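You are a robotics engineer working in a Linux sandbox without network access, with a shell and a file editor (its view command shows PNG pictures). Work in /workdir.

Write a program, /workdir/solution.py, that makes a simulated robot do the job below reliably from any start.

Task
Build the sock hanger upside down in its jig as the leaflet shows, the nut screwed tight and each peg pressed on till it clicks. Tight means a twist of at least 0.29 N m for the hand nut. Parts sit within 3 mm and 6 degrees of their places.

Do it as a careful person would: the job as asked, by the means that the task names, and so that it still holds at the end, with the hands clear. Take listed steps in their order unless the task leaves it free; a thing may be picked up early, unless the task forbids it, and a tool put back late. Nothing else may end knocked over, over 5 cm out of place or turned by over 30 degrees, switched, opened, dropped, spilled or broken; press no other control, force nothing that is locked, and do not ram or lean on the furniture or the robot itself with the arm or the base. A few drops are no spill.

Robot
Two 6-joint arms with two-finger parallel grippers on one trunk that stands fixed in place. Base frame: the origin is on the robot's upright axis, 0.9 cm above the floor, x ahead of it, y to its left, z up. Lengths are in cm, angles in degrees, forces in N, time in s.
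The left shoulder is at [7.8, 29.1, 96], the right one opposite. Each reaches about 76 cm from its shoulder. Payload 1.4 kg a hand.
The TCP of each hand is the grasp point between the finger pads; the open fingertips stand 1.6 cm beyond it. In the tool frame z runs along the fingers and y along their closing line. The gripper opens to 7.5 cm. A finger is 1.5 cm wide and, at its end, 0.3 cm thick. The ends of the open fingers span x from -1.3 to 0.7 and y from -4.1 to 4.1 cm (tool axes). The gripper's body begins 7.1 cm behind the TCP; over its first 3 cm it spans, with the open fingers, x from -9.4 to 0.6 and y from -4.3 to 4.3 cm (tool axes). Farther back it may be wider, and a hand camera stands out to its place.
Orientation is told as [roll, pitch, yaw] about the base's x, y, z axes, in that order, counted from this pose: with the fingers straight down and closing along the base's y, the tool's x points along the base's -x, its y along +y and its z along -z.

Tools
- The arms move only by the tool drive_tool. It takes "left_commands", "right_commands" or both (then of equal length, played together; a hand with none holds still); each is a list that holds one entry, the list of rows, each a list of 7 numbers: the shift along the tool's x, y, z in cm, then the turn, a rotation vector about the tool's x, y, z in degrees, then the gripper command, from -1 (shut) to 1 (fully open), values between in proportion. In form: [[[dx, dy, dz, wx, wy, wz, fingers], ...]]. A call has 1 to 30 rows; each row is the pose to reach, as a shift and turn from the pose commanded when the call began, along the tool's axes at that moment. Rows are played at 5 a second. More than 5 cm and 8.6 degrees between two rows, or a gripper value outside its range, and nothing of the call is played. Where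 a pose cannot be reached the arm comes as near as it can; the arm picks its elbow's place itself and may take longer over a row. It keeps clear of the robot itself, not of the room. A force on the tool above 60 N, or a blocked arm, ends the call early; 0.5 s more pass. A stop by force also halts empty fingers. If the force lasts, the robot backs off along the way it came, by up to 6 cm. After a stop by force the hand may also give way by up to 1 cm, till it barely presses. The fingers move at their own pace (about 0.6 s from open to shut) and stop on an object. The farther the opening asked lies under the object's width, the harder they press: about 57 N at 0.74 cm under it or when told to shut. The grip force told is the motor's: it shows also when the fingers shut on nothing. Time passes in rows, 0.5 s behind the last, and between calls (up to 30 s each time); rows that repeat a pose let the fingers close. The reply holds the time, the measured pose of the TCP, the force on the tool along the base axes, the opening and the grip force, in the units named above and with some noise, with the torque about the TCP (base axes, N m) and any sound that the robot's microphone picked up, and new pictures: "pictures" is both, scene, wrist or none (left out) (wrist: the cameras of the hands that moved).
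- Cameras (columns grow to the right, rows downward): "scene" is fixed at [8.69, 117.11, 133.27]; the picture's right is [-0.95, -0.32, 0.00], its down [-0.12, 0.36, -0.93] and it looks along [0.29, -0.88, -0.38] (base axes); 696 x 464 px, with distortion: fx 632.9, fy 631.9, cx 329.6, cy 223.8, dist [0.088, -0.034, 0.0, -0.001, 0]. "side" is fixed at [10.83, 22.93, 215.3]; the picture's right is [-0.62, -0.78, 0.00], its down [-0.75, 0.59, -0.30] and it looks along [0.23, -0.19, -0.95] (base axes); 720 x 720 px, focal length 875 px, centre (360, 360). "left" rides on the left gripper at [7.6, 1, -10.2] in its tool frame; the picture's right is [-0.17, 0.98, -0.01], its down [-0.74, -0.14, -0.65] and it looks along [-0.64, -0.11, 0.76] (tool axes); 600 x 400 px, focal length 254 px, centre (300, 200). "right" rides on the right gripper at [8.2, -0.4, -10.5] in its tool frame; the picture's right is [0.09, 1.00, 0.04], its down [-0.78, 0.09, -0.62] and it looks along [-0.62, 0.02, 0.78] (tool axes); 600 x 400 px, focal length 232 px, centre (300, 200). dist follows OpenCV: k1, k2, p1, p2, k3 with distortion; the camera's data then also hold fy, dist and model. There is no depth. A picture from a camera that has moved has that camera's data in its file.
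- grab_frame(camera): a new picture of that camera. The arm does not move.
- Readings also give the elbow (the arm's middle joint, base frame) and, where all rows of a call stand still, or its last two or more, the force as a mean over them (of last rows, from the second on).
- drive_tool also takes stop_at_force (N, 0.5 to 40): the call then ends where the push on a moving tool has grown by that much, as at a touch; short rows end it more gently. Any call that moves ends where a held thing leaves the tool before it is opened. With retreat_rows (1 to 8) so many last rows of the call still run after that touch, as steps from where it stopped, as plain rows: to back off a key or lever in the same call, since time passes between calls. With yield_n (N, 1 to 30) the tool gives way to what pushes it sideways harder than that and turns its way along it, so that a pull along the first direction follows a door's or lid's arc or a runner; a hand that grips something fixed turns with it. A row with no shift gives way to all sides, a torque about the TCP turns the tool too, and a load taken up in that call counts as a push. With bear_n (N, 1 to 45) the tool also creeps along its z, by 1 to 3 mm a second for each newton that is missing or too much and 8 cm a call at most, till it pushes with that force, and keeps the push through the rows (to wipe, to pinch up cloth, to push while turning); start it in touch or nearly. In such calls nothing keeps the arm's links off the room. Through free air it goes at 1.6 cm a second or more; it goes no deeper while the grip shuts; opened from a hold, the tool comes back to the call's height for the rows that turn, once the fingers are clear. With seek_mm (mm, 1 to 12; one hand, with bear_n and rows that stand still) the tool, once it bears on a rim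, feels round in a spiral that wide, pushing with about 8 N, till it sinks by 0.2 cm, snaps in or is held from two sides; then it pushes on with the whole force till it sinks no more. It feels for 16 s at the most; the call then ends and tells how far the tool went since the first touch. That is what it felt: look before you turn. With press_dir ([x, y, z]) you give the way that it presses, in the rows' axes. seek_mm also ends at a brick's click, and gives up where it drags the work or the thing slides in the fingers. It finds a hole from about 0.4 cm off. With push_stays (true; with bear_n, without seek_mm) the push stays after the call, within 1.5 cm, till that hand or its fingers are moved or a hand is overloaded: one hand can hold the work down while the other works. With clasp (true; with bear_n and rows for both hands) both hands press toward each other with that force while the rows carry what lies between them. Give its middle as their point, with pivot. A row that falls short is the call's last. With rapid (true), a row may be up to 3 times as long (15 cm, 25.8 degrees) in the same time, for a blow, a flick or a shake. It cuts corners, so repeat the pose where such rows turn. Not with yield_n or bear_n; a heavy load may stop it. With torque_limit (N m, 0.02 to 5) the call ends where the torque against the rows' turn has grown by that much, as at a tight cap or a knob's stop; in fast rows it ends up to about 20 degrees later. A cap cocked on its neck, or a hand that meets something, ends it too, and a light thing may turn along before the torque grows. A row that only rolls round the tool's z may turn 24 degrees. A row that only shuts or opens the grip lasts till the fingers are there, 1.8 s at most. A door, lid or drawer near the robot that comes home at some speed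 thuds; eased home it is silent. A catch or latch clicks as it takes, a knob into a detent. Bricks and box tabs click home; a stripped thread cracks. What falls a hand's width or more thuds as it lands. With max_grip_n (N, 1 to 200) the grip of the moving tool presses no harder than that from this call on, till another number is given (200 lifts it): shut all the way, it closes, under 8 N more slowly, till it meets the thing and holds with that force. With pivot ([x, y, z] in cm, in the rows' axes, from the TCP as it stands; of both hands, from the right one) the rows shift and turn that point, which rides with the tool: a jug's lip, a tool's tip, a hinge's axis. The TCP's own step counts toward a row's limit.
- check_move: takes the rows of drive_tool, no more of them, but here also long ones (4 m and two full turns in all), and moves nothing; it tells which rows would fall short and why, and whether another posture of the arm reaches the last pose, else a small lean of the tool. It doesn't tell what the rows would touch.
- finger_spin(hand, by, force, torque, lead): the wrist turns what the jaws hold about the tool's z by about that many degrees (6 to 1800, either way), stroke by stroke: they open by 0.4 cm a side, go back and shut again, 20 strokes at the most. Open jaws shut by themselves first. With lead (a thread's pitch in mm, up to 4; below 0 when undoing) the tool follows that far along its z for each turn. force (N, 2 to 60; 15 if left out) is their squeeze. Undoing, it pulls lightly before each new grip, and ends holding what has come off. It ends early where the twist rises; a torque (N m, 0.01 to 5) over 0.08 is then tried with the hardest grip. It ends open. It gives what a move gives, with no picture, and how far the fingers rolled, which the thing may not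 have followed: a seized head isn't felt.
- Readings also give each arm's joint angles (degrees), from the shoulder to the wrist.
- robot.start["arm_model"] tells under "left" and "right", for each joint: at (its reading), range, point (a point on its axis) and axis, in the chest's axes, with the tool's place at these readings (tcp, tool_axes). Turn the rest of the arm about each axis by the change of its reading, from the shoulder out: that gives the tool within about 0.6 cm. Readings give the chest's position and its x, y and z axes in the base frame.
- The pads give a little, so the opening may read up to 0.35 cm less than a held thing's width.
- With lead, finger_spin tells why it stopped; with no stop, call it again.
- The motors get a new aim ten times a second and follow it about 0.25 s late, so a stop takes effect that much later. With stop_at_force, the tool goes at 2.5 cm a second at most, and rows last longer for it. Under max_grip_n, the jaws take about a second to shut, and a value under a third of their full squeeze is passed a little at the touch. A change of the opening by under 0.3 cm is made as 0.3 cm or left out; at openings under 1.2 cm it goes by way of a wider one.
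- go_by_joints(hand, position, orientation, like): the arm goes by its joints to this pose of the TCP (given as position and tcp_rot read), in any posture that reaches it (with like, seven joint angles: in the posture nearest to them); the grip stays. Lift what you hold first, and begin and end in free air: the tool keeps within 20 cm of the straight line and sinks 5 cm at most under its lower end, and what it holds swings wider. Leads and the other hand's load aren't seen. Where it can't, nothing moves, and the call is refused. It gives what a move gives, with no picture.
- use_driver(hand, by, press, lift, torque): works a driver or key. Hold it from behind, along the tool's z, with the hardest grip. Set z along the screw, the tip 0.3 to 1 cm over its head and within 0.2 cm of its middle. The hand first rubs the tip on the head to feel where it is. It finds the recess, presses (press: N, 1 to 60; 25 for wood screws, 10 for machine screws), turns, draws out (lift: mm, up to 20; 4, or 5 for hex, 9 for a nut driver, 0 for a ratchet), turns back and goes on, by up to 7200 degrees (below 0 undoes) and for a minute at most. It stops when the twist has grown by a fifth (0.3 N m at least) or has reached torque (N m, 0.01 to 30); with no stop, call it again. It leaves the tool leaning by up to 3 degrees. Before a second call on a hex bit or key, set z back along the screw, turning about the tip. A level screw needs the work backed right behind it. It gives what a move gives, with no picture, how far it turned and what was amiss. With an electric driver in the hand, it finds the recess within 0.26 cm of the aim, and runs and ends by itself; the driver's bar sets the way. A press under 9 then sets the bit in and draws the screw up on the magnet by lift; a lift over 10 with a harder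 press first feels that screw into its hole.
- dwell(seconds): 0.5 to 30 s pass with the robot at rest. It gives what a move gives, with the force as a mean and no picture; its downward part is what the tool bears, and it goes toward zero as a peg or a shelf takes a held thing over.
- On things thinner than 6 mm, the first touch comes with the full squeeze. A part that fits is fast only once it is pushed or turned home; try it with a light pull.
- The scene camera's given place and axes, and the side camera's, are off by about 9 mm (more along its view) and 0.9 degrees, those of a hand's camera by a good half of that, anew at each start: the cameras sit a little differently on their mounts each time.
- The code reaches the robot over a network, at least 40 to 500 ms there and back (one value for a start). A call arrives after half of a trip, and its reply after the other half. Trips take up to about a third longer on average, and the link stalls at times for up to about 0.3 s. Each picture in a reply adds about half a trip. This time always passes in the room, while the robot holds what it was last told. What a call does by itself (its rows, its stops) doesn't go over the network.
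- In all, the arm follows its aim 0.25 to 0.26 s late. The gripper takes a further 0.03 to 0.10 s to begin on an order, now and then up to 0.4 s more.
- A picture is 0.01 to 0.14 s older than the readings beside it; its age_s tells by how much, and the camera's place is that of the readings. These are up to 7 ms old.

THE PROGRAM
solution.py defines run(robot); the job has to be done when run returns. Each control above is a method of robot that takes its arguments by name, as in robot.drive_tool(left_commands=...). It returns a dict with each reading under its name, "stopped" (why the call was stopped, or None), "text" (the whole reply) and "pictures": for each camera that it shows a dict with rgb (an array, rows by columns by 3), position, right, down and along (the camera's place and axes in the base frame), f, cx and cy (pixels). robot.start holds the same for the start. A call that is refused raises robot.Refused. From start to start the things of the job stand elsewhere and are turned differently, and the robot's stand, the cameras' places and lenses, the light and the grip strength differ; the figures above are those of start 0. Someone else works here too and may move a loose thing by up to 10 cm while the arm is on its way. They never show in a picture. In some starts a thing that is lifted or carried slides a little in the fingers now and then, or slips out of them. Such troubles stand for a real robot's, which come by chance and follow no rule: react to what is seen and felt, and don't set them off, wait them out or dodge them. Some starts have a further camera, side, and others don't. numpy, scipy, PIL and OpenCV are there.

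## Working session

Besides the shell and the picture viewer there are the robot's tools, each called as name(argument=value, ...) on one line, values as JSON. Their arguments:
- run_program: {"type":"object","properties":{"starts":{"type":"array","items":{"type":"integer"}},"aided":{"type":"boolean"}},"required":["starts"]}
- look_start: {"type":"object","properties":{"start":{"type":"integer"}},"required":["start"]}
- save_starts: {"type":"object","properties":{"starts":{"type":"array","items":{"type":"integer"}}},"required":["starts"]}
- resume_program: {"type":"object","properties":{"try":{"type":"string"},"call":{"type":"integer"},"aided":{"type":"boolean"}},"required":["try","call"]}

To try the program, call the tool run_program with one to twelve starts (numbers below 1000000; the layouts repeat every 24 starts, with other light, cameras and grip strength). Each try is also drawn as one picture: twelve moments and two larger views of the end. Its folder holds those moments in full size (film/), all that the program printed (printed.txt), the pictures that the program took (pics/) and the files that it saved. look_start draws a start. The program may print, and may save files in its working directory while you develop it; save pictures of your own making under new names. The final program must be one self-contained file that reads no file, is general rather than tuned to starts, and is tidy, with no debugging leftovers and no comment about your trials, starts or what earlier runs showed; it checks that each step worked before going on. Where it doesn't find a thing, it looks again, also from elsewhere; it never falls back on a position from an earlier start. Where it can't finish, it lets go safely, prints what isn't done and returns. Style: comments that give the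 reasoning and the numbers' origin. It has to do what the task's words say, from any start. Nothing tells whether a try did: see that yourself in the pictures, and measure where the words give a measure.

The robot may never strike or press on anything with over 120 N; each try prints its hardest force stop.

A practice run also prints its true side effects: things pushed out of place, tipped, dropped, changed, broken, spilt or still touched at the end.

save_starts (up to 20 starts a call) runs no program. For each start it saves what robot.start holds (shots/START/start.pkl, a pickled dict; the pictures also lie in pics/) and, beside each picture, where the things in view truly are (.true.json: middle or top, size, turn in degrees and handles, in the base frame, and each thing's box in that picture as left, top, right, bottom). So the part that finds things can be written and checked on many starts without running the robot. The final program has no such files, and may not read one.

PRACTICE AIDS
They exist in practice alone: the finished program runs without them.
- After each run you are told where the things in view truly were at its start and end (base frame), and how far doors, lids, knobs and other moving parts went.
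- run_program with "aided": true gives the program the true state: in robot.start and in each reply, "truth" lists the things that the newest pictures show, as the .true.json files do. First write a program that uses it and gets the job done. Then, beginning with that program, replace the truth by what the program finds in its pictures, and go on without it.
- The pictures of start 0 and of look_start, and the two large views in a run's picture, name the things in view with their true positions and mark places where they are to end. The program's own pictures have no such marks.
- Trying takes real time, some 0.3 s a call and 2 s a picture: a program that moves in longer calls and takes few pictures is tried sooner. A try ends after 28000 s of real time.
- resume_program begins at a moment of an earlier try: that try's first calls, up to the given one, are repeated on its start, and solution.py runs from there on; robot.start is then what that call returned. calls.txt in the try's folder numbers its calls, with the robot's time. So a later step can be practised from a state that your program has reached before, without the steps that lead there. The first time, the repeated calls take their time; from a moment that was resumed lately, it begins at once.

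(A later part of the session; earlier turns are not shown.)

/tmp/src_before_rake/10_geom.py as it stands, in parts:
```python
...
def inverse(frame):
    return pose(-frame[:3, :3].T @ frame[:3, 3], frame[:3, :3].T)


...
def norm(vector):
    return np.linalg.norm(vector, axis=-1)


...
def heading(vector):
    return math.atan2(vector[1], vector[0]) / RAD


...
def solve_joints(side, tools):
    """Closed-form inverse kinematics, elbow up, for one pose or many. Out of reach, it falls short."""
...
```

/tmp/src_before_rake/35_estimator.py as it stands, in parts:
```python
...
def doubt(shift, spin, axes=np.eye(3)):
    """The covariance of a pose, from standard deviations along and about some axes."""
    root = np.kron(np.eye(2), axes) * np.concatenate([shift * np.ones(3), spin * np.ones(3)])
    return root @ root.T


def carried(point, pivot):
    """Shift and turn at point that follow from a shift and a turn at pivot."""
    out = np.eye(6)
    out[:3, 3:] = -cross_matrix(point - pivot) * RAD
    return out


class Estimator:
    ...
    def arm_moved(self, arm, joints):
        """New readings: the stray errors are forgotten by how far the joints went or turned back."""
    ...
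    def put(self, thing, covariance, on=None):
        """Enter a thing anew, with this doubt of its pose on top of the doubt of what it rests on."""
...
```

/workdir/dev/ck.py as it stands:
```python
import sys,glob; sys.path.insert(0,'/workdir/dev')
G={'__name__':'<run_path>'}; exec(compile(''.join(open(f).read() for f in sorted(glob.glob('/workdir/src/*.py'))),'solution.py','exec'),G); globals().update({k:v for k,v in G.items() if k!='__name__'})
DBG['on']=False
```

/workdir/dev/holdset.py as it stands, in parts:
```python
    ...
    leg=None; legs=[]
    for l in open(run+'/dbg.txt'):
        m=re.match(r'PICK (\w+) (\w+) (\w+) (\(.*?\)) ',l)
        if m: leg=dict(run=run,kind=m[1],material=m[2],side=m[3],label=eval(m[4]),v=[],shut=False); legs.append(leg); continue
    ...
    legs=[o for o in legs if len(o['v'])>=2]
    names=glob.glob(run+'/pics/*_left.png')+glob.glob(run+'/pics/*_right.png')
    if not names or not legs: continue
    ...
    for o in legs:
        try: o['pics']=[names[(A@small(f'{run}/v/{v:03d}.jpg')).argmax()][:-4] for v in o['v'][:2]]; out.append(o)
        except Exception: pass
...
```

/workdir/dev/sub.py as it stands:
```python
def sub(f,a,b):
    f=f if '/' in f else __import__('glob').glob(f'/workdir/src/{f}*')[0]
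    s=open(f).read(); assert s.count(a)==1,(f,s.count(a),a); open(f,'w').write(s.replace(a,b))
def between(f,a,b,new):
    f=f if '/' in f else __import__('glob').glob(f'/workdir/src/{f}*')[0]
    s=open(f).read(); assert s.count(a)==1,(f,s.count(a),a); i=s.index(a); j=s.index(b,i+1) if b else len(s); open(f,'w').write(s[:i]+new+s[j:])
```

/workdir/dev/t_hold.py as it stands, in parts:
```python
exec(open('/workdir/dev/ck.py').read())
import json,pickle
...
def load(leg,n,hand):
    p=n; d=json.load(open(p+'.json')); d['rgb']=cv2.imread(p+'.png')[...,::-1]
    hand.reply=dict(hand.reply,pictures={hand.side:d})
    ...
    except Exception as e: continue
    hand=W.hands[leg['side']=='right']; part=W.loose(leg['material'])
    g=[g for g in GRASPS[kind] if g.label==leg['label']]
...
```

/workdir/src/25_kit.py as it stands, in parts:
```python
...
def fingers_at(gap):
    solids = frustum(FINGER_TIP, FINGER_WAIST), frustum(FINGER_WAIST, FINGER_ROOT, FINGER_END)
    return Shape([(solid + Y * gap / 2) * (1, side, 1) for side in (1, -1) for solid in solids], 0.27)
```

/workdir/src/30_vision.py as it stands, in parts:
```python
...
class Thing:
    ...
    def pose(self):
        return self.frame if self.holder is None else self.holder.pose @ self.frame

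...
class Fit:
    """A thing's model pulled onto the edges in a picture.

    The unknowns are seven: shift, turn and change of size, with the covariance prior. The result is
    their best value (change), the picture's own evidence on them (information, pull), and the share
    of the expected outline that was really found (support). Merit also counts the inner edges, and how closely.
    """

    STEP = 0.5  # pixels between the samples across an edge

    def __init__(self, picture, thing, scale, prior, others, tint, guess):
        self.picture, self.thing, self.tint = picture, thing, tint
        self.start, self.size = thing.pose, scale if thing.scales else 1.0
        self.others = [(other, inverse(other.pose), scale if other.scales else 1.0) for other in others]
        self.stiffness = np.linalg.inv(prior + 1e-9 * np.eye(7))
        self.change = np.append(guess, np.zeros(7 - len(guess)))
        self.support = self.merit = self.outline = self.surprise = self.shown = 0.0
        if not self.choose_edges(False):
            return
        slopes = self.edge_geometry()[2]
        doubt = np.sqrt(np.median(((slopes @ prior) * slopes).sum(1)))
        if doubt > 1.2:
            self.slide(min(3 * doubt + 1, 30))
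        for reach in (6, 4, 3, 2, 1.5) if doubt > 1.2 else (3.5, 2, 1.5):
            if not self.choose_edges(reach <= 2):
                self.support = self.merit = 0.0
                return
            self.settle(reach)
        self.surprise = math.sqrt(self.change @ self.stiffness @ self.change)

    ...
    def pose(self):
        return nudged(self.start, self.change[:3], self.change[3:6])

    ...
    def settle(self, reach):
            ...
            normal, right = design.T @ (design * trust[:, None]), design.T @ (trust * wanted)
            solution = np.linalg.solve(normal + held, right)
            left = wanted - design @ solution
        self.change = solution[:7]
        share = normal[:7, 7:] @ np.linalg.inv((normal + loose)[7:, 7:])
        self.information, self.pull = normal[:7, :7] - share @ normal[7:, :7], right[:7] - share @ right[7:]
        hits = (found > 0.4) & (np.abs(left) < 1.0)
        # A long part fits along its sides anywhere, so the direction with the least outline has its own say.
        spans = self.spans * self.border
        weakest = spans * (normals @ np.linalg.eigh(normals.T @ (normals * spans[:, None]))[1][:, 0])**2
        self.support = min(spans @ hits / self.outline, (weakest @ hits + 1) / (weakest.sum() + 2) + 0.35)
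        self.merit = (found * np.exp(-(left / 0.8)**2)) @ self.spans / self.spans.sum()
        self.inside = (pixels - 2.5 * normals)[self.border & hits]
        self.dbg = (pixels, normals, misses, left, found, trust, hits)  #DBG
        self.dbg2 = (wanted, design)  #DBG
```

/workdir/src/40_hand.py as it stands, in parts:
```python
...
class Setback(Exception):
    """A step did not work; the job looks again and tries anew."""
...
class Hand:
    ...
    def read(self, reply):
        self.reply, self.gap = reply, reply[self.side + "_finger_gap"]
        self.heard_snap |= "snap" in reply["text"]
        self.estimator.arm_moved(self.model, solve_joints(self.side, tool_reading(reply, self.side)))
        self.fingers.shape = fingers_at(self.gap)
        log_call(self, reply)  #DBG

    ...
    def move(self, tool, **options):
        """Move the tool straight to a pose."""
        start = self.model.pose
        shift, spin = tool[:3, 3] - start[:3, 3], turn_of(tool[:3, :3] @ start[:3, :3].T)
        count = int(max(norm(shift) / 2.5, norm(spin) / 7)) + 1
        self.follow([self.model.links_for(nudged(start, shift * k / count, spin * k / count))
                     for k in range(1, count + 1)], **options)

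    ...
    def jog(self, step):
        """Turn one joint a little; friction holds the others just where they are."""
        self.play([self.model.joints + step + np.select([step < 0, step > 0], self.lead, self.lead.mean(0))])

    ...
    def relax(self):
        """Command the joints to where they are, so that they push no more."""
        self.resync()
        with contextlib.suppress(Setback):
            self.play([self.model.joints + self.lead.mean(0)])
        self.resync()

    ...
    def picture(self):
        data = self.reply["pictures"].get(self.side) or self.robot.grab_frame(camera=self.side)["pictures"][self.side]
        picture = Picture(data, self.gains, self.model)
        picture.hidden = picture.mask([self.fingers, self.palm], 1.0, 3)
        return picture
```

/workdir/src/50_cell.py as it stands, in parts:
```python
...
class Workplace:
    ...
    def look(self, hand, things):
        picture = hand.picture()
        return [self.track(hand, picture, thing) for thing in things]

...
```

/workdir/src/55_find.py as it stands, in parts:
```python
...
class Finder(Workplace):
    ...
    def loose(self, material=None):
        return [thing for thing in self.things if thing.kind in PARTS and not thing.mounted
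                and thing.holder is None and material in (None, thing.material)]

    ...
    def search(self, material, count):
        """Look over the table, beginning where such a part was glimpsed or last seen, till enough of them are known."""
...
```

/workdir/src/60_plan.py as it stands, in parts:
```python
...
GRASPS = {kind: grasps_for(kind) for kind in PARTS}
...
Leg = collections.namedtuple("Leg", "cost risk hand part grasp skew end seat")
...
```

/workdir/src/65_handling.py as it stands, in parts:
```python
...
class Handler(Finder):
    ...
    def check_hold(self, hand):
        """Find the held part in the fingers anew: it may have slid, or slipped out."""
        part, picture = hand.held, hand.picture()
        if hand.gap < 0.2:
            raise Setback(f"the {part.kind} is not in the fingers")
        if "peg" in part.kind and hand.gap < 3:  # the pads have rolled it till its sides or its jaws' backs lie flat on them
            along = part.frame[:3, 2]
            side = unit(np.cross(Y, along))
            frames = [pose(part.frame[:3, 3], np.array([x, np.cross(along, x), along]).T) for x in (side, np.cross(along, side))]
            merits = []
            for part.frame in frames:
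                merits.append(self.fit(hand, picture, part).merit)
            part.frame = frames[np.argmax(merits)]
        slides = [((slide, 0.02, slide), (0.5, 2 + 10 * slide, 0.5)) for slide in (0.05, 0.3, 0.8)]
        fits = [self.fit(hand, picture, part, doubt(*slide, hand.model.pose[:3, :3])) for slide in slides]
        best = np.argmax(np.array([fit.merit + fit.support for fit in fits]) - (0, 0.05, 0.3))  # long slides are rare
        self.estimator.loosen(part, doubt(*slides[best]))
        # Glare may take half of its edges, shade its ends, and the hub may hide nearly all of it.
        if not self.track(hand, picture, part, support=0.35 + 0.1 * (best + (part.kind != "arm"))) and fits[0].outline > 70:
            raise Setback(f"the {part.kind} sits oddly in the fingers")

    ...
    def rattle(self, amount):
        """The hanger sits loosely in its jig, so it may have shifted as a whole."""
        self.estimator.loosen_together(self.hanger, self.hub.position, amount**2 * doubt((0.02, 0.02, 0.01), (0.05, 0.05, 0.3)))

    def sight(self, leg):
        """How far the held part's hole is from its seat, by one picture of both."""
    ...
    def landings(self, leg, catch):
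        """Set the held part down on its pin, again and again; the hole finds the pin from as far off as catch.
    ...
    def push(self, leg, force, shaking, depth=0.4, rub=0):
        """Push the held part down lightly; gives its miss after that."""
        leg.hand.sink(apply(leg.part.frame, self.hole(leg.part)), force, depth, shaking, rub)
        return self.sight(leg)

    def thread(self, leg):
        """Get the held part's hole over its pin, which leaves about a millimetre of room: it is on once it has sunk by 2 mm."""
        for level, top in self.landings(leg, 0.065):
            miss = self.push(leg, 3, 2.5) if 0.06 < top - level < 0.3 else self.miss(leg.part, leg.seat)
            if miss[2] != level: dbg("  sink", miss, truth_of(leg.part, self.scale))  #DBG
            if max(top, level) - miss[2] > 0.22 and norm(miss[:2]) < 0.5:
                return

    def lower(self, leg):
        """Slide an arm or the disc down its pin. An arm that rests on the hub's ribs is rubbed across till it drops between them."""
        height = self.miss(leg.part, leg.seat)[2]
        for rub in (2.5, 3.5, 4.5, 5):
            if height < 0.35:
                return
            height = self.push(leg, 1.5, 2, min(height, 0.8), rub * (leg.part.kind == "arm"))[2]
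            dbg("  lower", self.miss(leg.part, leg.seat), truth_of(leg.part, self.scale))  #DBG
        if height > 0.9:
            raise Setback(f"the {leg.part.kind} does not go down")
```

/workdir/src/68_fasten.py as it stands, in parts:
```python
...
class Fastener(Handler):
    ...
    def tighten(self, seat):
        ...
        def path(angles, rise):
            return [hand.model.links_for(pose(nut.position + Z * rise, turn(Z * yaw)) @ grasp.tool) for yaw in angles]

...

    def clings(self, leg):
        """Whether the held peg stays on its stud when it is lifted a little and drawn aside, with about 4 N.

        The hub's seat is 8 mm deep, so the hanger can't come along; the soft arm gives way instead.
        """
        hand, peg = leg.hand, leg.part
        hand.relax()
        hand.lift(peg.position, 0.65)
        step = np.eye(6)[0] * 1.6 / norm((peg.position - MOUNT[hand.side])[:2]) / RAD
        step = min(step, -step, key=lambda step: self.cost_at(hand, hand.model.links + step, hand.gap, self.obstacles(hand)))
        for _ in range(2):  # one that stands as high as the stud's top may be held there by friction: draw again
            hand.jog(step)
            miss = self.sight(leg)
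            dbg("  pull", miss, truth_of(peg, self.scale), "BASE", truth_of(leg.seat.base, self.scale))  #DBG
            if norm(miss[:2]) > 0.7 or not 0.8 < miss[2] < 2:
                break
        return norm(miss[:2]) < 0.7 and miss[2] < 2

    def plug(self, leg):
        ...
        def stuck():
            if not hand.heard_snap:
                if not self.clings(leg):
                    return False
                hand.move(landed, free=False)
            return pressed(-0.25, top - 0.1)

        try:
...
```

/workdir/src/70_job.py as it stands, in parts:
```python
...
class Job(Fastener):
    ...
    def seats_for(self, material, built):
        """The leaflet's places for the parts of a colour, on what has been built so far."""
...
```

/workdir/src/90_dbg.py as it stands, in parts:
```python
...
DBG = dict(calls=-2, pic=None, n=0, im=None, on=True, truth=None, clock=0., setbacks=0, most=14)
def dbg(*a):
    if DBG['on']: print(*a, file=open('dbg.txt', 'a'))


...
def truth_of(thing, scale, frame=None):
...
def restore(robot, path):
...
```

View /workdir/pics/m.png

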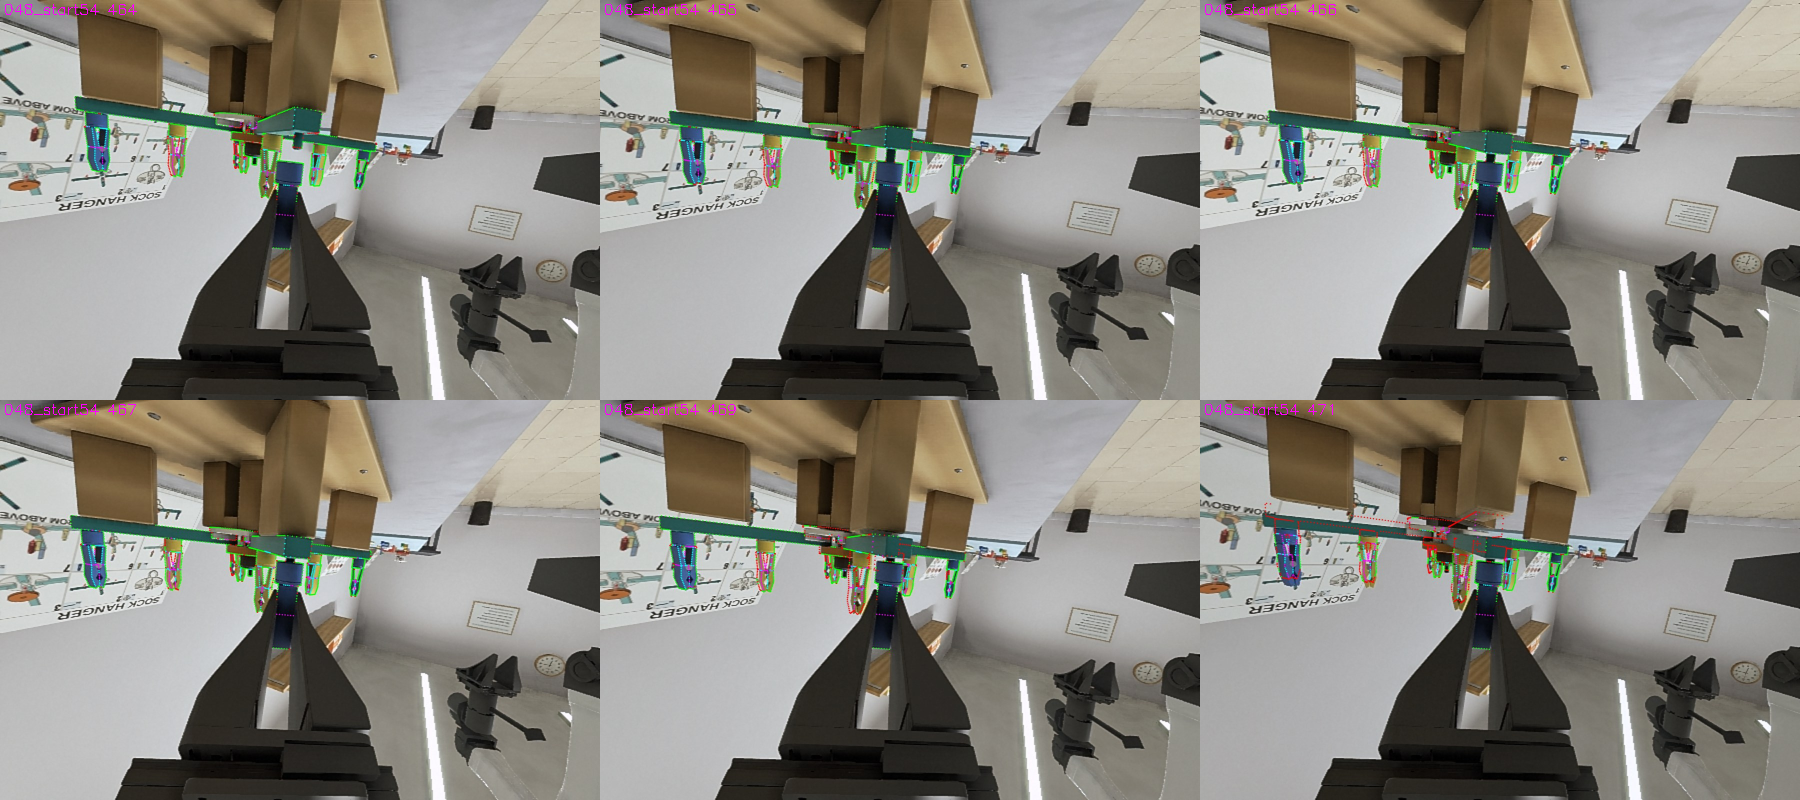

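```bash
cd /workdir && cat dev/sub.py && python - <<'EOF'
exec(open('/workdir/dev/sub.py').read())
sub('30','''    of the expected outline that was really found (support). Merit also counts the inner edges, and how closely.
''','''    of the expected outline that was really found (support). Merit also counts the inner edges, and how closely;
    cross merit does so for the edges that run across a long part.
''')
sub('30','self.support = self.merit = self.outline =','self.support = self.merit = self.cross_merit = self.outline =')
sub('30','self.support = self.merit = 0.0','self.support = self.merit = self.cross_merit = 0.0')
between('30','        spans = self.spans * self.border\n','        self.inside =','''        spans = self.spans * self.border
        crossing = (normals @ np.linalg.eigh(normals.T @ (normals * spans[:, None]))[1][:, 0])**2
        self.support = min(spans @ hits / self.outline, (spans @ (crossing * hits) + 1) / (spans @ crossing + 2) + 0.35)
        closeness = self.spans * found * np.exp(-(left / 0.8)**2)
        self.merit, self.cross_merit = closeness.sum() / self.spans.sum(), closeness @ crossing / (self.spans @ crossing + 1)
''')
sub('65','np.array([fit.merit + fit.support for fit in fits]) - (0, 0.05, 0.3))','np.array([fit.merit + fit.cross_merit for fit in fits]) - (0, 0.1, 0.3))')
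between('65','    def thread(self, leg):',None,'''    def thread(self, leg):
        """Get the held part's hole over its pin, which leaves about a millimetre of room: it is on once it has sunk by 2 mm."""
        for level, top in self.landings(leg, 0.065):
            miss = self.push(leg, 3, 2.5) if 0.06 < top - level < 0.3 else self.miss(leg.part, leg.seat)
            if miss[2] != level: dbg("  sink", miss, truth_of(leg.part, self.scale))  #DBG
            if max(top, level) - miss[2] > 0.22 and norm(miss[:2]) < 0.5 and (leg.part.kind == "nut" or self.lower(leg)):
                return

    def lower(self, leg):
        """Slide an arm or the disc down its pin; tells whether the pin holds it.

        An arm that rests on the hub's ribs is rubbed across till it drops between them.
        """
        miss = self.miss(leg.part, leg.seat)
        for rub in (2.5, 3.5, 4.5, 5, 6):
            if miss[2] < 0.35 or norm(miss[:2]) > 0.6:
                break
            miss = self.push(leg, 1.5, 2, min(miss[2], 0.8), rub * (leg.part.kind == "arm"))
            dbg("  lower", self.miss(leg.part, leg.seat), truth_of(leg.part, self.scale))  #DBG
        if miss[2] > 0.9 and norm(miss[:2]) < 0.6:
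            raise Setback(f"the {leg.part.kind} does not go down")
        return norm(miss[:2]) < 0.6

''')
between('68','    def clings(self, leg):','        hand, peg = leg.hand, leg.part\n        hand.relax()','''    def drag(self, leg):
        """How far the held peg has drawn its stud along, if the hanger shows tipped and turned that way."""
        peg, base = leg.part, leg.seat.base
        to_base, to_stud = carried(base.position, self.hub.position), carried(peg.position, base.position)[:3]
        play = to_base @ doubt((0.1, 0.1, 0.5), (2, 2, 4)) @ to_base.T
        guess = play @ to_stud.T @ np.linalg.solve(to_stud @ play @ to_stud.T + 0.2**2 * np.eye(3), self.miss(peg, leg.seat) - Z * 0.5)
        fit = self.fit(leg.hand, leg.hand.picture(), base, play, guess)
        dbg("  drag", to_stud @ fit.change[:6], "%.2f" % fit.support)  #DBG
        return to_stud @ fit.change[:6] * (fit.support > 0.7)

    def clings(self, leg):
        """Whether the held peg stays on its stud when it is lifted a little and drawn aside, with about 4 N.

        The hub's seat is 8 mm deep, so the hanger can't come far along; the soft arm gives way instead.
        """
''')
sub('68','''            hand.jog(step)
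            miss = self.sight(leg)
''','''            hand.jog(step)
            miss = self.sight(leg) - self.drag(leg)
''')
sub('68','''                hand.move(landed, free=False)
''','''                hand.move(landed, free=False)
                self.rattle(5)
''')
EOF
grep -n "def drag" -A 32 src/68_fasten.py | tail -22
cat > dev/t_drag.py <<'EOF'
# t_drag.py RUN checkpoint v0 v1 label material side : replay sights on pictures v0..v1
exec(open('/workdir/dev/ck.py').read())
import json,re,os
def small(p):
    a=cv2.resize(cv2.imread(p,0),(150,100),interpolation=cv2.INTER_AREA).astype('f4').ravel(); a-=a.mean(); return a/np.linalg.norm(a)
for run in sys.argv[1:]:
    run='runs/'+run.replace('_','_start'); names=glob.glob(run+'/pics/*_left.png')+glob.glob(run+'/pics/*_right.png'); A=np.array([small(n) for n in names])
    legs=[]; leg=None
    for l in open(run+'/dbg.txt'):
        if l.startswith('SAVED'): ck=l.split()[1]
        m=re.match(r'PICK (\w+) (\w+) (\w+) (\(.*?\)) ',l)
        if m: leg=dict(ck=ck,material=m[2],side=m[3],label=eval(m[4]),v=[],shut=False,pulls={}); legs.append(leg); continue
        if l.startswith('SETBACK') or 'let_go' in l: leg=None
        if not leg: continue
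        if '<shut' in l: leg['shut']=True
        m=re.match(r'      v(\d+) ',l)
        if m and leg['shut'] and int(m[1]) not in leg['v']: leg['v'].append(int(m[1]))
        if l.startswith('  pull'):
            m,tp,tb=[np.array(s.split(),float) for s in re.findall(r'\[([-\d. ]*?)\]',l)[:3]]; leg['pulls'][leg['v'][-1]]=m+tp-tb
    for leg in legs:
        if not leg['pulls']: continue
        W,=restore(None,f"{run}/{leg['ck']}.pkl"); hand=W.hands[leg['side']=='right']; part=W.loose(leg['material'])[0]
        g=[g for g in GRASPS['peg'] if g.label==leg['label']][0]; hand.gap=1.05; hand.fingers.shape=fingers_at(1.05)
        part.frame,part.holder,hand.held=inverse(g.tool),hand.model,part; W.estimator.put(part,doubt((0.15,0.07,0.15),(2,4,2)))
        seats=W.seats.get(leg['material']) or W.seats_for(leg['material'],W.seats)
        for i,v in enumerate(leg['v']):
            p=names[(A@small(f'{run}/v/{v:03d}.jpg')).argmax()][:-4]; d=json.load(open(p+'.json')); d['rgb']=cv2.imread(p+'.png')[...,::-1]
            u,_,w=np.linalg.svd(np.transpose([d['right'],d['down'],d['along']]))
            W.estimator.arm_moved(hand.model,solve_joints(hand.side,pose(d['position'],u@w)@inverse(hand.model.bracket))); hand.reply=dict(hand.reply,pictures={hand.side:d})
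            try:
                if i<3: W.check_hold(hand); W.look(hand,[W.jig]); W.rattle(1); continue
                seat=min(seats,key=lambda s:norm(W.miss(part,s))); L=Leg(0,0,hand,part,g,0,0,seat); miss=W.sight(L)
            except Setback as e: print(e); continue
            if v in leg['pulls']: dr=W.drag(L); print(run[5:],v,'miss',miss,'drag',dr,'-> %.2f z %.2f'%(norm((miss-dr)[:2]),(miss-dr)[2]),'true %.2f z %.2f'%(norm(leg['pulls'][v][:2]),leg['pulls'][v][2]))
EOF
python dev/t_drag.py 048_54 048_56 048_58 048_30 046_42 046_50 046_52 048_53 048_55
```

```text
def sub(f,a,b):
    f=f if '/' in f else __import__('glob').glob(f'/workdir/src/{f}*')[0]
    s=open(f).read(); assert s.count(a)==1,(f,s.count(a),a); open(f,'w').write(s.replace(a,b))
def between(f,a,b,new):
    f=f if '/' in f else __import__('glob').glob(f'/workdir/src/{f}*')[0]
    s=open(f).read(); assert s.count(a)==1,(f,s.count(a),a); i=s.index(a); j=s.index(b,i+1) if b else len(s); open(f,'w').write(s[:i]+new+s[j:])
97-        """Whether the held peg stays on its stud when it is lifted a little and drawn aside, with about 4 N.
98-
99-        The hub's seat is 8 mm deep, so the hanger can't come far along; the soft arm gives way instead.
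100-        """
101-        hand, peg = leg.hand, leg.part
102-        hand.relax()
103-        hand.lift(peg.position, 0.65)
104-        step = np.eye(6)[0] * 1.6 / norm((peg.position - MOUNT[hand.side])[:2]) / RAD
105-        step = min(step, -step, key=lambda step: self.cost_at(hand, hand.model.links + step, hand.gap, self.obstacles(hand)))
106-        for _ in range(2):  # one that stands as high as the stud's top may be held there by friction: draw again
107-            hand.jog(step)
108-            miss = self.sight(leg) - self.drag(leg)
109-            dbg("  pull", miss, truth_of(peg, self.scale), "BASE", truth_of(leg.seat.base, self.scale))  #DBG
110-            if norm(miss[:2]) > 0.7 or not 0.8 < miss[2] < 2:
111-                break
112-        return norm(miss[:2]) < 0.7 and miss[2] < 2
113-
114-    def plug(self, leg):
115-        """Get the held peg onto its stud and press it; tells whether it has clicked.
116-
117-        The socket grips the stud at once, the harder the deeper, and short of the click it stands 3 to 7 mm high.
118-        A loose fit shows that it has found the stud by giving way to 8 N, a tight one only to the full push,
048_start54 408 miss [0.98 1.87 1.04] drag [ 0.15 -0.22  0.03] -> 2.25 z 1.00 true 2.13 z 0.96
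048_start54 427 miss [-0.2   1.25  1.64] drag [-0.04 -0.04  0.16] -> 1.30 z 1.47 true 1.25 z 1.57
048_start54 458 miss [-0.67  1.76  1.16] drag [-0.  0.  0.] -> 1.88 z 1.16 true 1.89 z 1.14
048_start54 463 miss [0.03 0.97 1.5 ] drag [ 0. -0.  0.] -> 0.97 z 1.50 true 0.91 z 1.43
048_start54 468 miss [-0.28  0.38  0.83] drag [-0.26  0.35  0.48] -> 0.04 z 0.35 true 0.13 z 0.43
048_start54 469 miss [-0.48  0.47  0.41] drag [-0.44  0.49  0.06] -> 0.04 z 0.36 true 0.19 z 0.32
048_start54 474 miss [-0.79  0.61  0.32] drag [-0.68  0.72 -0.06] -> 0.15 z 0.38 true 0.46 z 0.13
048_start54 480 miss [-0.93  0.17  2.47] drag [-0.  0.  0.] -> 0.95 z 2.47 true 0.34 z 0.85
048_start56 387 miss [1.12 1.18 1.03] drag [-0. -0.  0.] -> 1.63 z 1.03 true 1.48 z 0.98
048_start56 397 miss [1.41 1.25 1.38] drag [-0.  0.  0.] -> 1.88 z 1.38 true 1.93 z 1.38
048_start56 407 miss [1.57 1.43 1.63] drag [-0. -0. -0.] -> 2.12 z 1.63 true 2.14 z 1.68
048_start56 417 miss [1.96 0.84 1.81] drag [ 0.03 -0.04 -0.04] -> 2.13 z 1.85 true 2.19 z 1.78
the peg sits oddly in the fingers
the peg sits oddly in the fingers
the peg sits oddly in the fingers
the peg sits oddly in the fingers
the peg sits oddly in the fingers
048_start56 430 miss [0.32 0.51 0.91] drag [0. 0. 0.] -> 0.60 z 0.91 true 0.37 z 0.98
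048_start56 431 miss [1.3  1.94 0.9 ] drag [ 0. -0. -0.] -> 2.33 z 0.90 true 2.22 z 0.97
048_start56 443 miss [1.69 0.72 1.83] drag [0. 0. 0.] -> 1.84 z 1.83 true 1.58 z 1.58
048_start56 447 miss [1.64 1.14 2.18] drag [0. 0. 0.] -> 1.99 z 2.18 true 1.86 z 1.98
048_start56 451 miss [1.69 1.03 1.69] drag [0. 0. 0.] -> 1.98 z 1.69 true 1.79 z 1.58
048_start56 490 miss [0.01 1.34 1.26] drag [ 0.07 -0.02 -0.18] -> 1.36 z 1.44 true 1.06 z 0.98
048_start56 520 miss [ 0.82 -1.36  1.74] drag [ 0. -0. -0.] -> 1.59 z 1.74 true 1.37 z 1.97
048_start58 339 miss [ 0.17 -0.05  0.26] drag [ 0.  0. -0.] -> 0.18 z 0.26 true 0.09 z 0.14
048_start58 392 miss [ 1.19 -1.47  1.02] drag [-0.14 -0.09 -0.  ] -> 1.92 z 1.02 true 1.71 z 1.06
048_start58 397 miss [-0.46  1.92  2.51] drag [0. 0. 0.] -> 1.97 z 2.51 true 1.88 z 2.57
048_start58 434 miss [-0.75  1.75  1.4 ] drag [-0.  0.  0.] -> 1.90 z 1.40 true 1.92 z 1.45
the peg sits oddly in the fingers
the peg sits oddly in the fingers
048_start30 337 miss [0.35 0.15 0.63] drag [ 0. -0.  0.] -> 0.38 z 0.63 true 0.08 z 0.52
048_start30 368 miss [-0.2   0.91  1.18] drag [-0.    0.    0.01] -> 0.93 z 1.17 true 0.73 z 0.96
046_start42 388 miss [-0.02  0.54  1.38] drag [0.08 0.09 0.54] -> 0.47 z 0.84 true 0.33 z 0.98
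046_start42 389 miss [-1.03  1.66  1.4 ] drag [0.05 0.07 0.24] -> 1.93 z 1.16 true 1.32 z 0.98
046_start42 395 miss [-0.84  1.32  1.65] drag [0.07 0.02 0.43] -> 1.59 z 1.21 true 1.25 z 1.39
046_start42 432 miss [-0.1   1.43  1.75] drag [-0.07  0.05 -0.43] -> 1.38 z 2.18 true 1.46 z 1.43
046_start50 349 miss [ 1.74 -1.07  1.48] drag [ 0. -0.  0.] -> 2.04 z 1.48 true 1.92 z 1.38
046_start50 353 miss [ 1.22 -0.7   1.89] drag [0.05 0.02 0.45] -> 1.38 z 1.44 true 1.43 z 1.78
046_start50 358 miss [0.03 0.06 0.84] drag [0.01 0.   0.11] -> 0.06 z 0.73 true 0.10 z 0.67
046_start50 359 miss [0.03 0.07 0.84] drag [0.01 0.   0.08] -> 0.07 z 0.76 true 0.10 z 0.68
046_start52 336 miss [ 1.62 -0.3   1.4 ] drag [0.9  0.37 0.03] -> 0.98 z 1.37 true 1.75 z 1.43
046_start52 360 miss [ 0.08 -0.08  0.59] drag [-0.04  0.07  0.01] -> 0.19 z 0.58 true 0.01 z 0.53
048_start53 356 miss [-0.59  1.16  1.52] drag [-0.11  0.08 -0.03] -> 1.18 z 1.55 true 1.20 z 1.58
048_start55 475 miss [-0.54  1.52  1.89] drag [-0.01 -0.03  0.01] -> 1.63 z 1.88 true 1.65 z 1.78
```

```bash
cd /workdir && sed -n 1,75p src/62_rake.py; tail -5 runs/048_start54/printed.txt | cut -c1-200; python dev/brief.py 048 39 | awk -F'|' 'length($2)>6 || /!/ || /teal/'; grep "CONFIRM" runs/048_start39/dbg.txt | head -5 | cut -c1-150; grep "BASE" runs/048_start39/dbg.txt | sed 's/.*BASE//' | cut -c1-100
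```

```text
# ---------------------------------------------------------------------------
# Raking. A part that lies too far out or too tight for the open fingers is
# slid along: with the shut fingertips, or with a loose hanger arm for a stick.
# ---------------------------------------------------------------------------

TIP_RADIUS = 0.7  # of the stick's end; leaning fingertips come to about the same


class Floor:
    """The ground around a part that is to be slid. Places on it are complex numbers, counted from the part's middle."""

    CELL, REACH = 0.5, 36

    def __init__(self, place, part, ground):
        self.middle, cloud = place.middle(part), place.cloud(part)
        self.grid = level_grid(self.middle, self.REACH, self.CELL)
        level = min(place.heights(cloud).max(), PLATE * place.scale)
        self.middle[2] = place.table + level
        heights = place.heights(self.grid.reshape(-1, 3), ("jig", "board", "leaflet", *PARTS), part)
        free = heights.reshape(self.grid.shape[:2]) < level + 0.5
        self.room = self.CELL * (ndimage.distance_transform_edt(free) - ndimage.distance_transform_edt(~free) + 0.5 - free)
        self.slope = np.tensordot((1j, 1), np.gradient(self.room), 1)
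        self.rim = ground[tuple(np.int32(self.grid[..., axis] + 120.5) for axis in (0, 1))]
        # From above, the part counts as a bar with round ends.
        outline = (cloud - self.middle) @ (1, 1j, 0)
        self.axis = np.exp(0.5j * np.angle((outline**2).sum()))
        self.radius = np.ptp((outline / self.axis).imag) / 2
        self.half = max(np.ptp((outline / self.axis).real) / 2 - self.radius, 0)
        self.inertia = np.mean(np.abs(outline)**2)

    def at(self, values, places):
        return ndimage.map_coordinates(values, (np.array([places.imag, places.real]) + self.REACH) / self.CELL, order=1)

    def points(self, places):
        return self.middle + np.stack([places.real, places.imag, 0 * places.real], -1)

    def way_left(self):
        """How far it is from each place, round the walls, to an open one in easy reach.

        Tight passages count longer, and so do those far out: beyond 72 cm, not even a stick gets behind the part.
        """
        near, *reaches = (norm((self.grid - point)[..., :2]) for point in (self.middle, *MOUNT.values()))
        reach = np.minimum(*reaches)
        faults = np.abs(reach - 38) - 11, 4.5 - np.minimum(self.room, self.rim), (4 - near) / 4
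        left = 8 * np.maximum(faults, 0).sum(0)
        step = self.CELL * (np.interp(self.room, (0, 0.8, 2.7), (20, 3, 1)) + 5 * (self.rim == 0) + 3 * ramp(reach, 64, 72))
        for _ in range(100):
            straight, slant = (cv2.erode(left, cv2.getStructuringElement(form, (3, 3))) for form in (cv2.MORPH_CROSS, cv2.MORPH_RECT))
            left = np.min([left, straight + step, slant + math.sqrt(2) * step], 0)
        return left

    def nearest(self, tip, middle, axis):
        return middle + axis * np.clip(((tip - middle) / axis).real, -self.half, self.half)

    def slide(self, tip, way):
        """Push the part slowly, in thought, from where tips touch it; yields its spine every 2 mm, and whether it has jammed."""
        middle, axis, jammed = 0 * tip, self.axis + 0 * tip, False

        def shove(point, normal, force, depth):
            lever = np.conj(point - middle)
            spin = (lever * force).imag / self.inertia
            amount = np.maximum(depth, 0) / ((force / normal).real + (lever * normal).imag * spin)
            return middle + amount * force, axis * np.exp(1j * amount * spin)

        while True:
            tip = tip + 0.2 * way
            gap = self.nearest(tip, middle, axis) - tip
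            normal, depth = np.exp(1j * np.angle(gap)), self.radius + TIP_RADIUS - np.abs(gap)
            jammed = jammed | (depth > 0.6) | (self.at(self.room, tip) < TIP_RADIUS)
            force = normal * np.exp(1j * np.clip(np.angle(way / normal), -0.35, 0.35))  # within the cone of friction
            middle, axis = shove(tip + normal * TIP_RADIUS, normal, force, depth)
            for along in np.linspace(-self.half, self.half, 5):
                point = middle + axis * along
                normal = np.exp(1j * np.angle(self.at(self.slope, point)))
                middle, axis = shove(point, normal, normal, self.radius - self.at(self.room, point))
    floor = Floor(place, part, self.free_table(()))
  File "solution.py", line 1898, in __init__
    self.rim = ground[tuple(np.int32(self.grid[..., axis] + 120.5) for axis in (0, 1))]
               ~~~~~~^^^^^^^^^^^^^^^^^^^^^^^^^^^^^^^^^^^^^^^^^^^^^^^^^^^^^^^^^^^^^^^^^^
IndexError: index 240 is out of bounds for axis 0 with size 240
 117 CLEAR? teal [70.87 -2.96 74. ] None None
 117 v207  RAKE? teal [70.87 -2.96 74.03] [('l', -8.6, array([-5.2, -9.1]), None) |
 141 v209  teal r x-2.4 y0 t12 s0/0 (54,-16) c1.3 seat |hlslslslshlllslsllhlC
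 306 v236  teal r x-2.4 y180 t34 s0/0 (54,-7) c9.9 relay |T
 331 v241  teal r x-2.4 y180 t0 s0/0 (32,-68) c1.8 seat |hlC
 368 v250  teal r x-0.8 y-120 t44 s0/0 (64,-22) c15.0 relay |T
 396 v257  teal r x-2.4 y180 t24 s0/0 (32,-68) c1.7 seat |hlC
 425 v266  teal r x-0.8 y-120 t44 s0/0 (67,-10) c14.9 relay |T
 447 v271  teal r x-2.4 y180 t44 s0/0 (64,-20) c2.3 seat |hlC
 539 v302  TIGHTEN right (0, 0.4, 0, 0) 110 -121 |oooooooooooT
1125 v345  yellow r x2.9 y180 t44 s0/0 (58,-17) c1.4 seat |hls(25)C
1199 v360  yellow r x2.9 y180 t34 s0/0 (34,-67) c1.6 seat |hls(35)C
1249 v370  blue r x2.9 y0 t-32 s0/0 (13,-54) c1.5 seat |hhls-Uhhhls-Uhls-Uhls-Uhlls-Uhls-UU !the peg did not find its pin
1472 v413  blue r x2.9 y180 t44 s0/0 (24,-42) c1.9 seat |hls-Uhls-Uhls-Uhls-Uhls-Uhls-UU !the peg did not find its pin
1701 v456  blue r x2.9 y0 t-12 s0/0 (41,-23) c1.9 seat | !the peg sits oddly in the fingers
1981 v506  blue r x2.9 y180 t34 s0/0 (42,-63) c1.6 seat |hls(32)C
  CONFIRM 0.92/0.92 0.81/0.80 shift 0.32 TRUE-est [ 0.02 -0.53  0.17] tilt 0/0 yaw 5.0/4 foot [81.5, 83.6]
  CONFIRM 0.97/0.99 0.82/0.83 shift 0.09 TRUE-est [-0.33 -0.63  0.22] tilt 0/0 yaw -87.0/-86 foot [81.5, 83.6]
  CONFIRM 0.95/0.93 0.84/0.83 shift 0.20 TRUE-est [-0.01 -0.65  0.21] tilt 0/0 yaw 93.0/94 foot [81.5, 83.6]
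  CONFIRM 0.80/0.96 0.72/0.70 shift 0.22 TRUE-est [-0.16 -0.47  0.25] tilt 0/0 yaw -177.0/-176 foot [81.5, 83.6]
  CONFIRM 0.96/0.94 0.81/0.79 shift 0.13 TRUE-est [ 0.06 -0.62  0.28] tilt 0/0 yaw 72.0/-12 foot [82.7, 83.5]
 TRUE-est [-0.   -0.72  0.08] tilt 0/1 yaw 2.0/2 foot [81.5, 83.6]
 TRUE-est [-0.33 -0.6   0.19] tilt 0/0 yaw -85.0/-84 foot [81.5, 83.6]
 TRUE-est [-0.07 -0.87  0.22] tilt 0/2 yaw 2.0/3 foot [81.5, 83.6]
 TRUE-est [-0.06 -0.9   0.22] tilt 0/2 yaw 2.0/2 foot [81.5, 83.6]
 TRUE-est [-0.15 -0.93  0.22] tilt 0/2 yaw 2.0/2 foot [81.5, 83.6]
 TRUE-est [-0.04 -0.96  0.23] tilt 0/1 yaw 2.0/2 foot [81.5, 83.6]
 TRUE-est [-0.15 -0.94  0.24] tilt 0/2 yaw 1.0/2 foot [81.5, 83.6]
 TRUE-est [-0.15 -0.97  0.24] tilt 0/2 yaw 1.0/2 foot [81.5, 83.6]
 TRUE-est [-0.15 -0.97  0.23] tilt 0/2 yaw 1.0/2 foot [81.5, 83.6]
 TRUE-est [-0.09 -0.79  0.21] tilt 0/1 yaw 4.0/4 foot [81.5, 83.6]
 TRUE-est [-0.08 -0.78  0.21] tilt 0/2 yaw 5.0/5 foot [81.5, 83.6]
 TRUE-est [-0.07 -0.76  0.22] tilt 0/2 yaw 5.0/6 foot [81.5, 83.6]
 TRUE-est [-0.05 -0.75  0.22] tilt 0/2 yaw 6.0/6 foot [81.5, 83.6]
 TRUE-est [-0.06 -0.77  0.21] tilt 0/2 yaw 7.0/7 foot [81.5, 83.6]
 TRUE-est [-0.06 -0.8   0.22] tilt 0/2 yaw 7.0/8 foot [81.5, 83.6]
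 TRUE-est [-0.07 -0.78  0.21] tilt 0/2 yaw 7.0/8 foot [81.5, 83.6]
 TRUE-est [-0.06 -0.82  0.18] tilt 0/3 yaw 7.0/7 foot [81.5, 83.6]
 TRUE-est [-0.25 -0.53  0.16] tilt 0/0 yaw -84.0/-84 foot [81.5, 83.6]
 TRUE-est [ 0.04 -0.69  0.22] tilt 0/1 yaw 93.0/94 foot [81.5, 83.6]
 TRUE-est [-0.15 -0.6   0.14] tilt 0/1 yaw 32.0/-11 foot [83.5, 86.0]
```

```bash
cd /workdir && cat > dev/t_yaw.py <<'EOF'
exec(open('/workdir/dev/ck.py').read())
import os,re
for run in sorted(glob.glob('runs/04[3-9]*')):
    out=[]
    for ck in ('orange1.0','red1.0'):
        if not os.path.exists(f'{run}/{ck}.pkl'): continue
        W,=restore(None,f'{run}/{ck}.pkl')
        d=[inverse(s.pose(W.scale))@s.part.pose for s in W.seats['teal']]
        out.append(' '.join('%5.1f'%heading(x[:3,0]) for x in d)+' mm '+' '.join('%4.1f'%(10*x[1,3]) for x in d))
    if len(out)==2:
        y=[float(m[1]) for l in open(run+'/dbg.txt') if 'CONFIRM' in l and (m:=re.search(r'yaw (-?[\d.]+)/',l))][:4]
        print(run[5:].ljust(12),' | '.join(out),'true',[int((a-y[0]+45)%90-45) for a in y])
EOF
python dev/t_yaw.py
```

```text
044_start25   -2.0  -0.4  -0.2   0.3 mm -2.1 -0.2 -0.0  0.2 |  -2.1  -1.3   0.4  -0.9 mm -2.4 -1.2  0.4 -1.5 true [0, -2, 0, -1]
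044_start27    1.0   0.1   0.8   0.0 mm  0.4  0.1  1.0  0.3 |  -1.5  -0.4   0.4   0.2 mm -1.8 -0.9  0.8  0.2 true [0, 1, 1, 0]
044_start28    1.0   0.6   0.1   0.2 mm  1.0  0.4  0.3 -0.1 |   0.0  -0.8  -0.5   0.8 mm -0.6 -0.7 -0.1  0.9 true [0, -1, -1, -2]
044_start32    0.5   1.9  -0.4   0.2 mm  0.3  1.8 -0.2 -0.2 |  -1.7   0.2  -0.0   0.3 mm -1.3  0.0  0.1  0.9 true [0, 0, 1, -1]
044_start33    0.1   0.2   0.3   1.7 mm  0.8  0.7 -0.4  1.6 |   0.1  -2.0  -1.4   1.3 mm -0.2 -1.7 -1.0  1.8 true [0, 1, 0, 0]
044_start34    1.1   0.7  -0.4   0.3 mm  1.6  0.7  0.0 -0.2 |  -0.9  -0.0   2.0   1.3 mm -0.8 -0.1  0.1  1.3 true [0, -1, -1, -2]
044_start35    0.1   1.0   1.2   1.1 mm  0.2  1.4  1.8  1.1 |   0.1   1.2   1.3   1.4 mm -0.5  0.6  0.9  1.0 true [0, 0, 0, 0]
045_start36    1.1   0.3   1.0   1.1 mm  1.5  0.2  0.4  1.7 |   0.7   1.4   0.6   0.5 mm  0.6  1.1  0.2 -0.0 true [0, 1, 0, 1]
045_start38    1.3  -0.2  -1.8  -0.9 mm  1.0 -0.7 -1.5 -1.3 |  -0.3   0.1  -2.2  -2.0 mm -0.6 -0.5 -1.6 -1.8 true [0, -3, -2, -4]
045_start40   -0.1  -0.6   1.1   1.8 mm -0.0  0.2  1.1  1.8 |   0.0  -0.6  -1.0   1.0 mm -0.5 -0.2 -0.5  0.9 true [0, -2, -1, -2]
045_start41   -1.8   0.7  -0.1  -1.0 mm -2.2  0.3  0.4 -1.5 |  -1.1  -0.3  -1.9  -0.6 mm -1.5 -0.2 -1.4 -0.4 true [0, -1, 0, 1]
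045_start43   -0.7  -0.3  -0.2  -0.1 mm -1.2 -0.5 -0.8 -0.6 |  -0.3   0.3  -0.6   0.1 mm -1.2 -0.3 -0.4 -0.5 true [0, 0, 0, 0]
046_start42   -1.5   0.3  -0.0   0.3 mm -1.0  0.6  0.2  0.1 |   0.7  -1.8   0.3   1.1 mm  0.1 -1.9  0.1  0.9 true [0, -2, 0, 0]
046_start48    0.3   0.2   0.4   1.2 mm  0.2 -0.2  0.8  1.2 |  -1.8   0.3   0.4  -1.0 mm -1.5  0.1 -0.0 -0.7 true [0, 0, -1, 0]
046_start49   -0.6   0.1   0.6   0.3 mm -1.7  0.2  0.4  0.8 |   0.0   0.0   0.6   1.3 mm -1.1 -0.1  0.8  0.9 true [0, 0, 1, 0]
046_start50    0.2   0.5   0.2  -1.9 mm  0.2  0.3  0.3 -1.6 |   0.5  -0.6  -0.3  -0.8 mm -0.2 -0.7 -0.7 -0.9 true [0, 4, 4, 4]
046_start51   -1.1   0.1  -0.2  -0.5 mm -1.7 -0.4 -0.6 -0.1 |  -2.2  -0.6  -0.4  -0.3 mm -2.1 -1.0 -0.3 -0.1 true [0, 0, 0, 1]
046_start52   -1.7  -0.2   0.0   0.5 mm -1.5  0.2 -0.5  0.3 |  -1.8  -2.2   0.7  -0.0 mm -1.6 -1.7  0.9 -0.3 true [0, 2, 1, 1]
047_start39   -2.2  -0.1  -0.2  -0.6 mm -1.6 -0.3 -0.3 -0.5 |  -2.5  -0.2  -2.0  -0.3 mm -1.9 -0.3 -2.2 -0.1 true [0, -45, -29]
048_start30   -0.7  -0.2  -0.4   0.5 mm -1.2 -0.4 -0.7  0.7 |   1.5   1.1   1.8   0.7 mm  0.9  0.1  0.7  0.1 true [0, 1, 0, 0]
048_start39    1.8   0.3   0.4   0.3 mm  2.1  0.8  0.6  0.1 |   2.2   0.5  -1.8   1.4 mm  1.9  0.1 -1.6  1.3 true [0, -2, -2, -2]
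048_start53    0.1   0.6  -0.5  -0.3 mm  0.6  1.0  0.2 -0.1 |   0.4   0.8  -0.0   1.3 mm  0.6  0.5 -0.6  1.5 true [0, 1, 0, 1]
048_start55   -0.6   0.0  -0.2   0.4 mm -0.8  0.2 -0.1  1.0 |  -1.4   0.4   0.4  -0.1 mm -1.6  0.1  0.2 -0.1 true [0, 1, 1, 0]
048_start56   -0.4  -0.8  -0.5  -0.6 mm -1.0 -1.1 -0.6 -0.8 |  -1.6  -0.3   0.1  -0.4 mm -1.5 -0.1  0.4 -0.3 true [0, -1, -1, 0]
048_start58   -2.2  -0.3  -1.1  -0.8 mm -2.5 -0.3 -0.8 -1.0 |  -0.8  -0.7  -0.6   0.4 mm -1.2 -1.0 -1.3 -1.3 true [0, 1, 1, 0]
```

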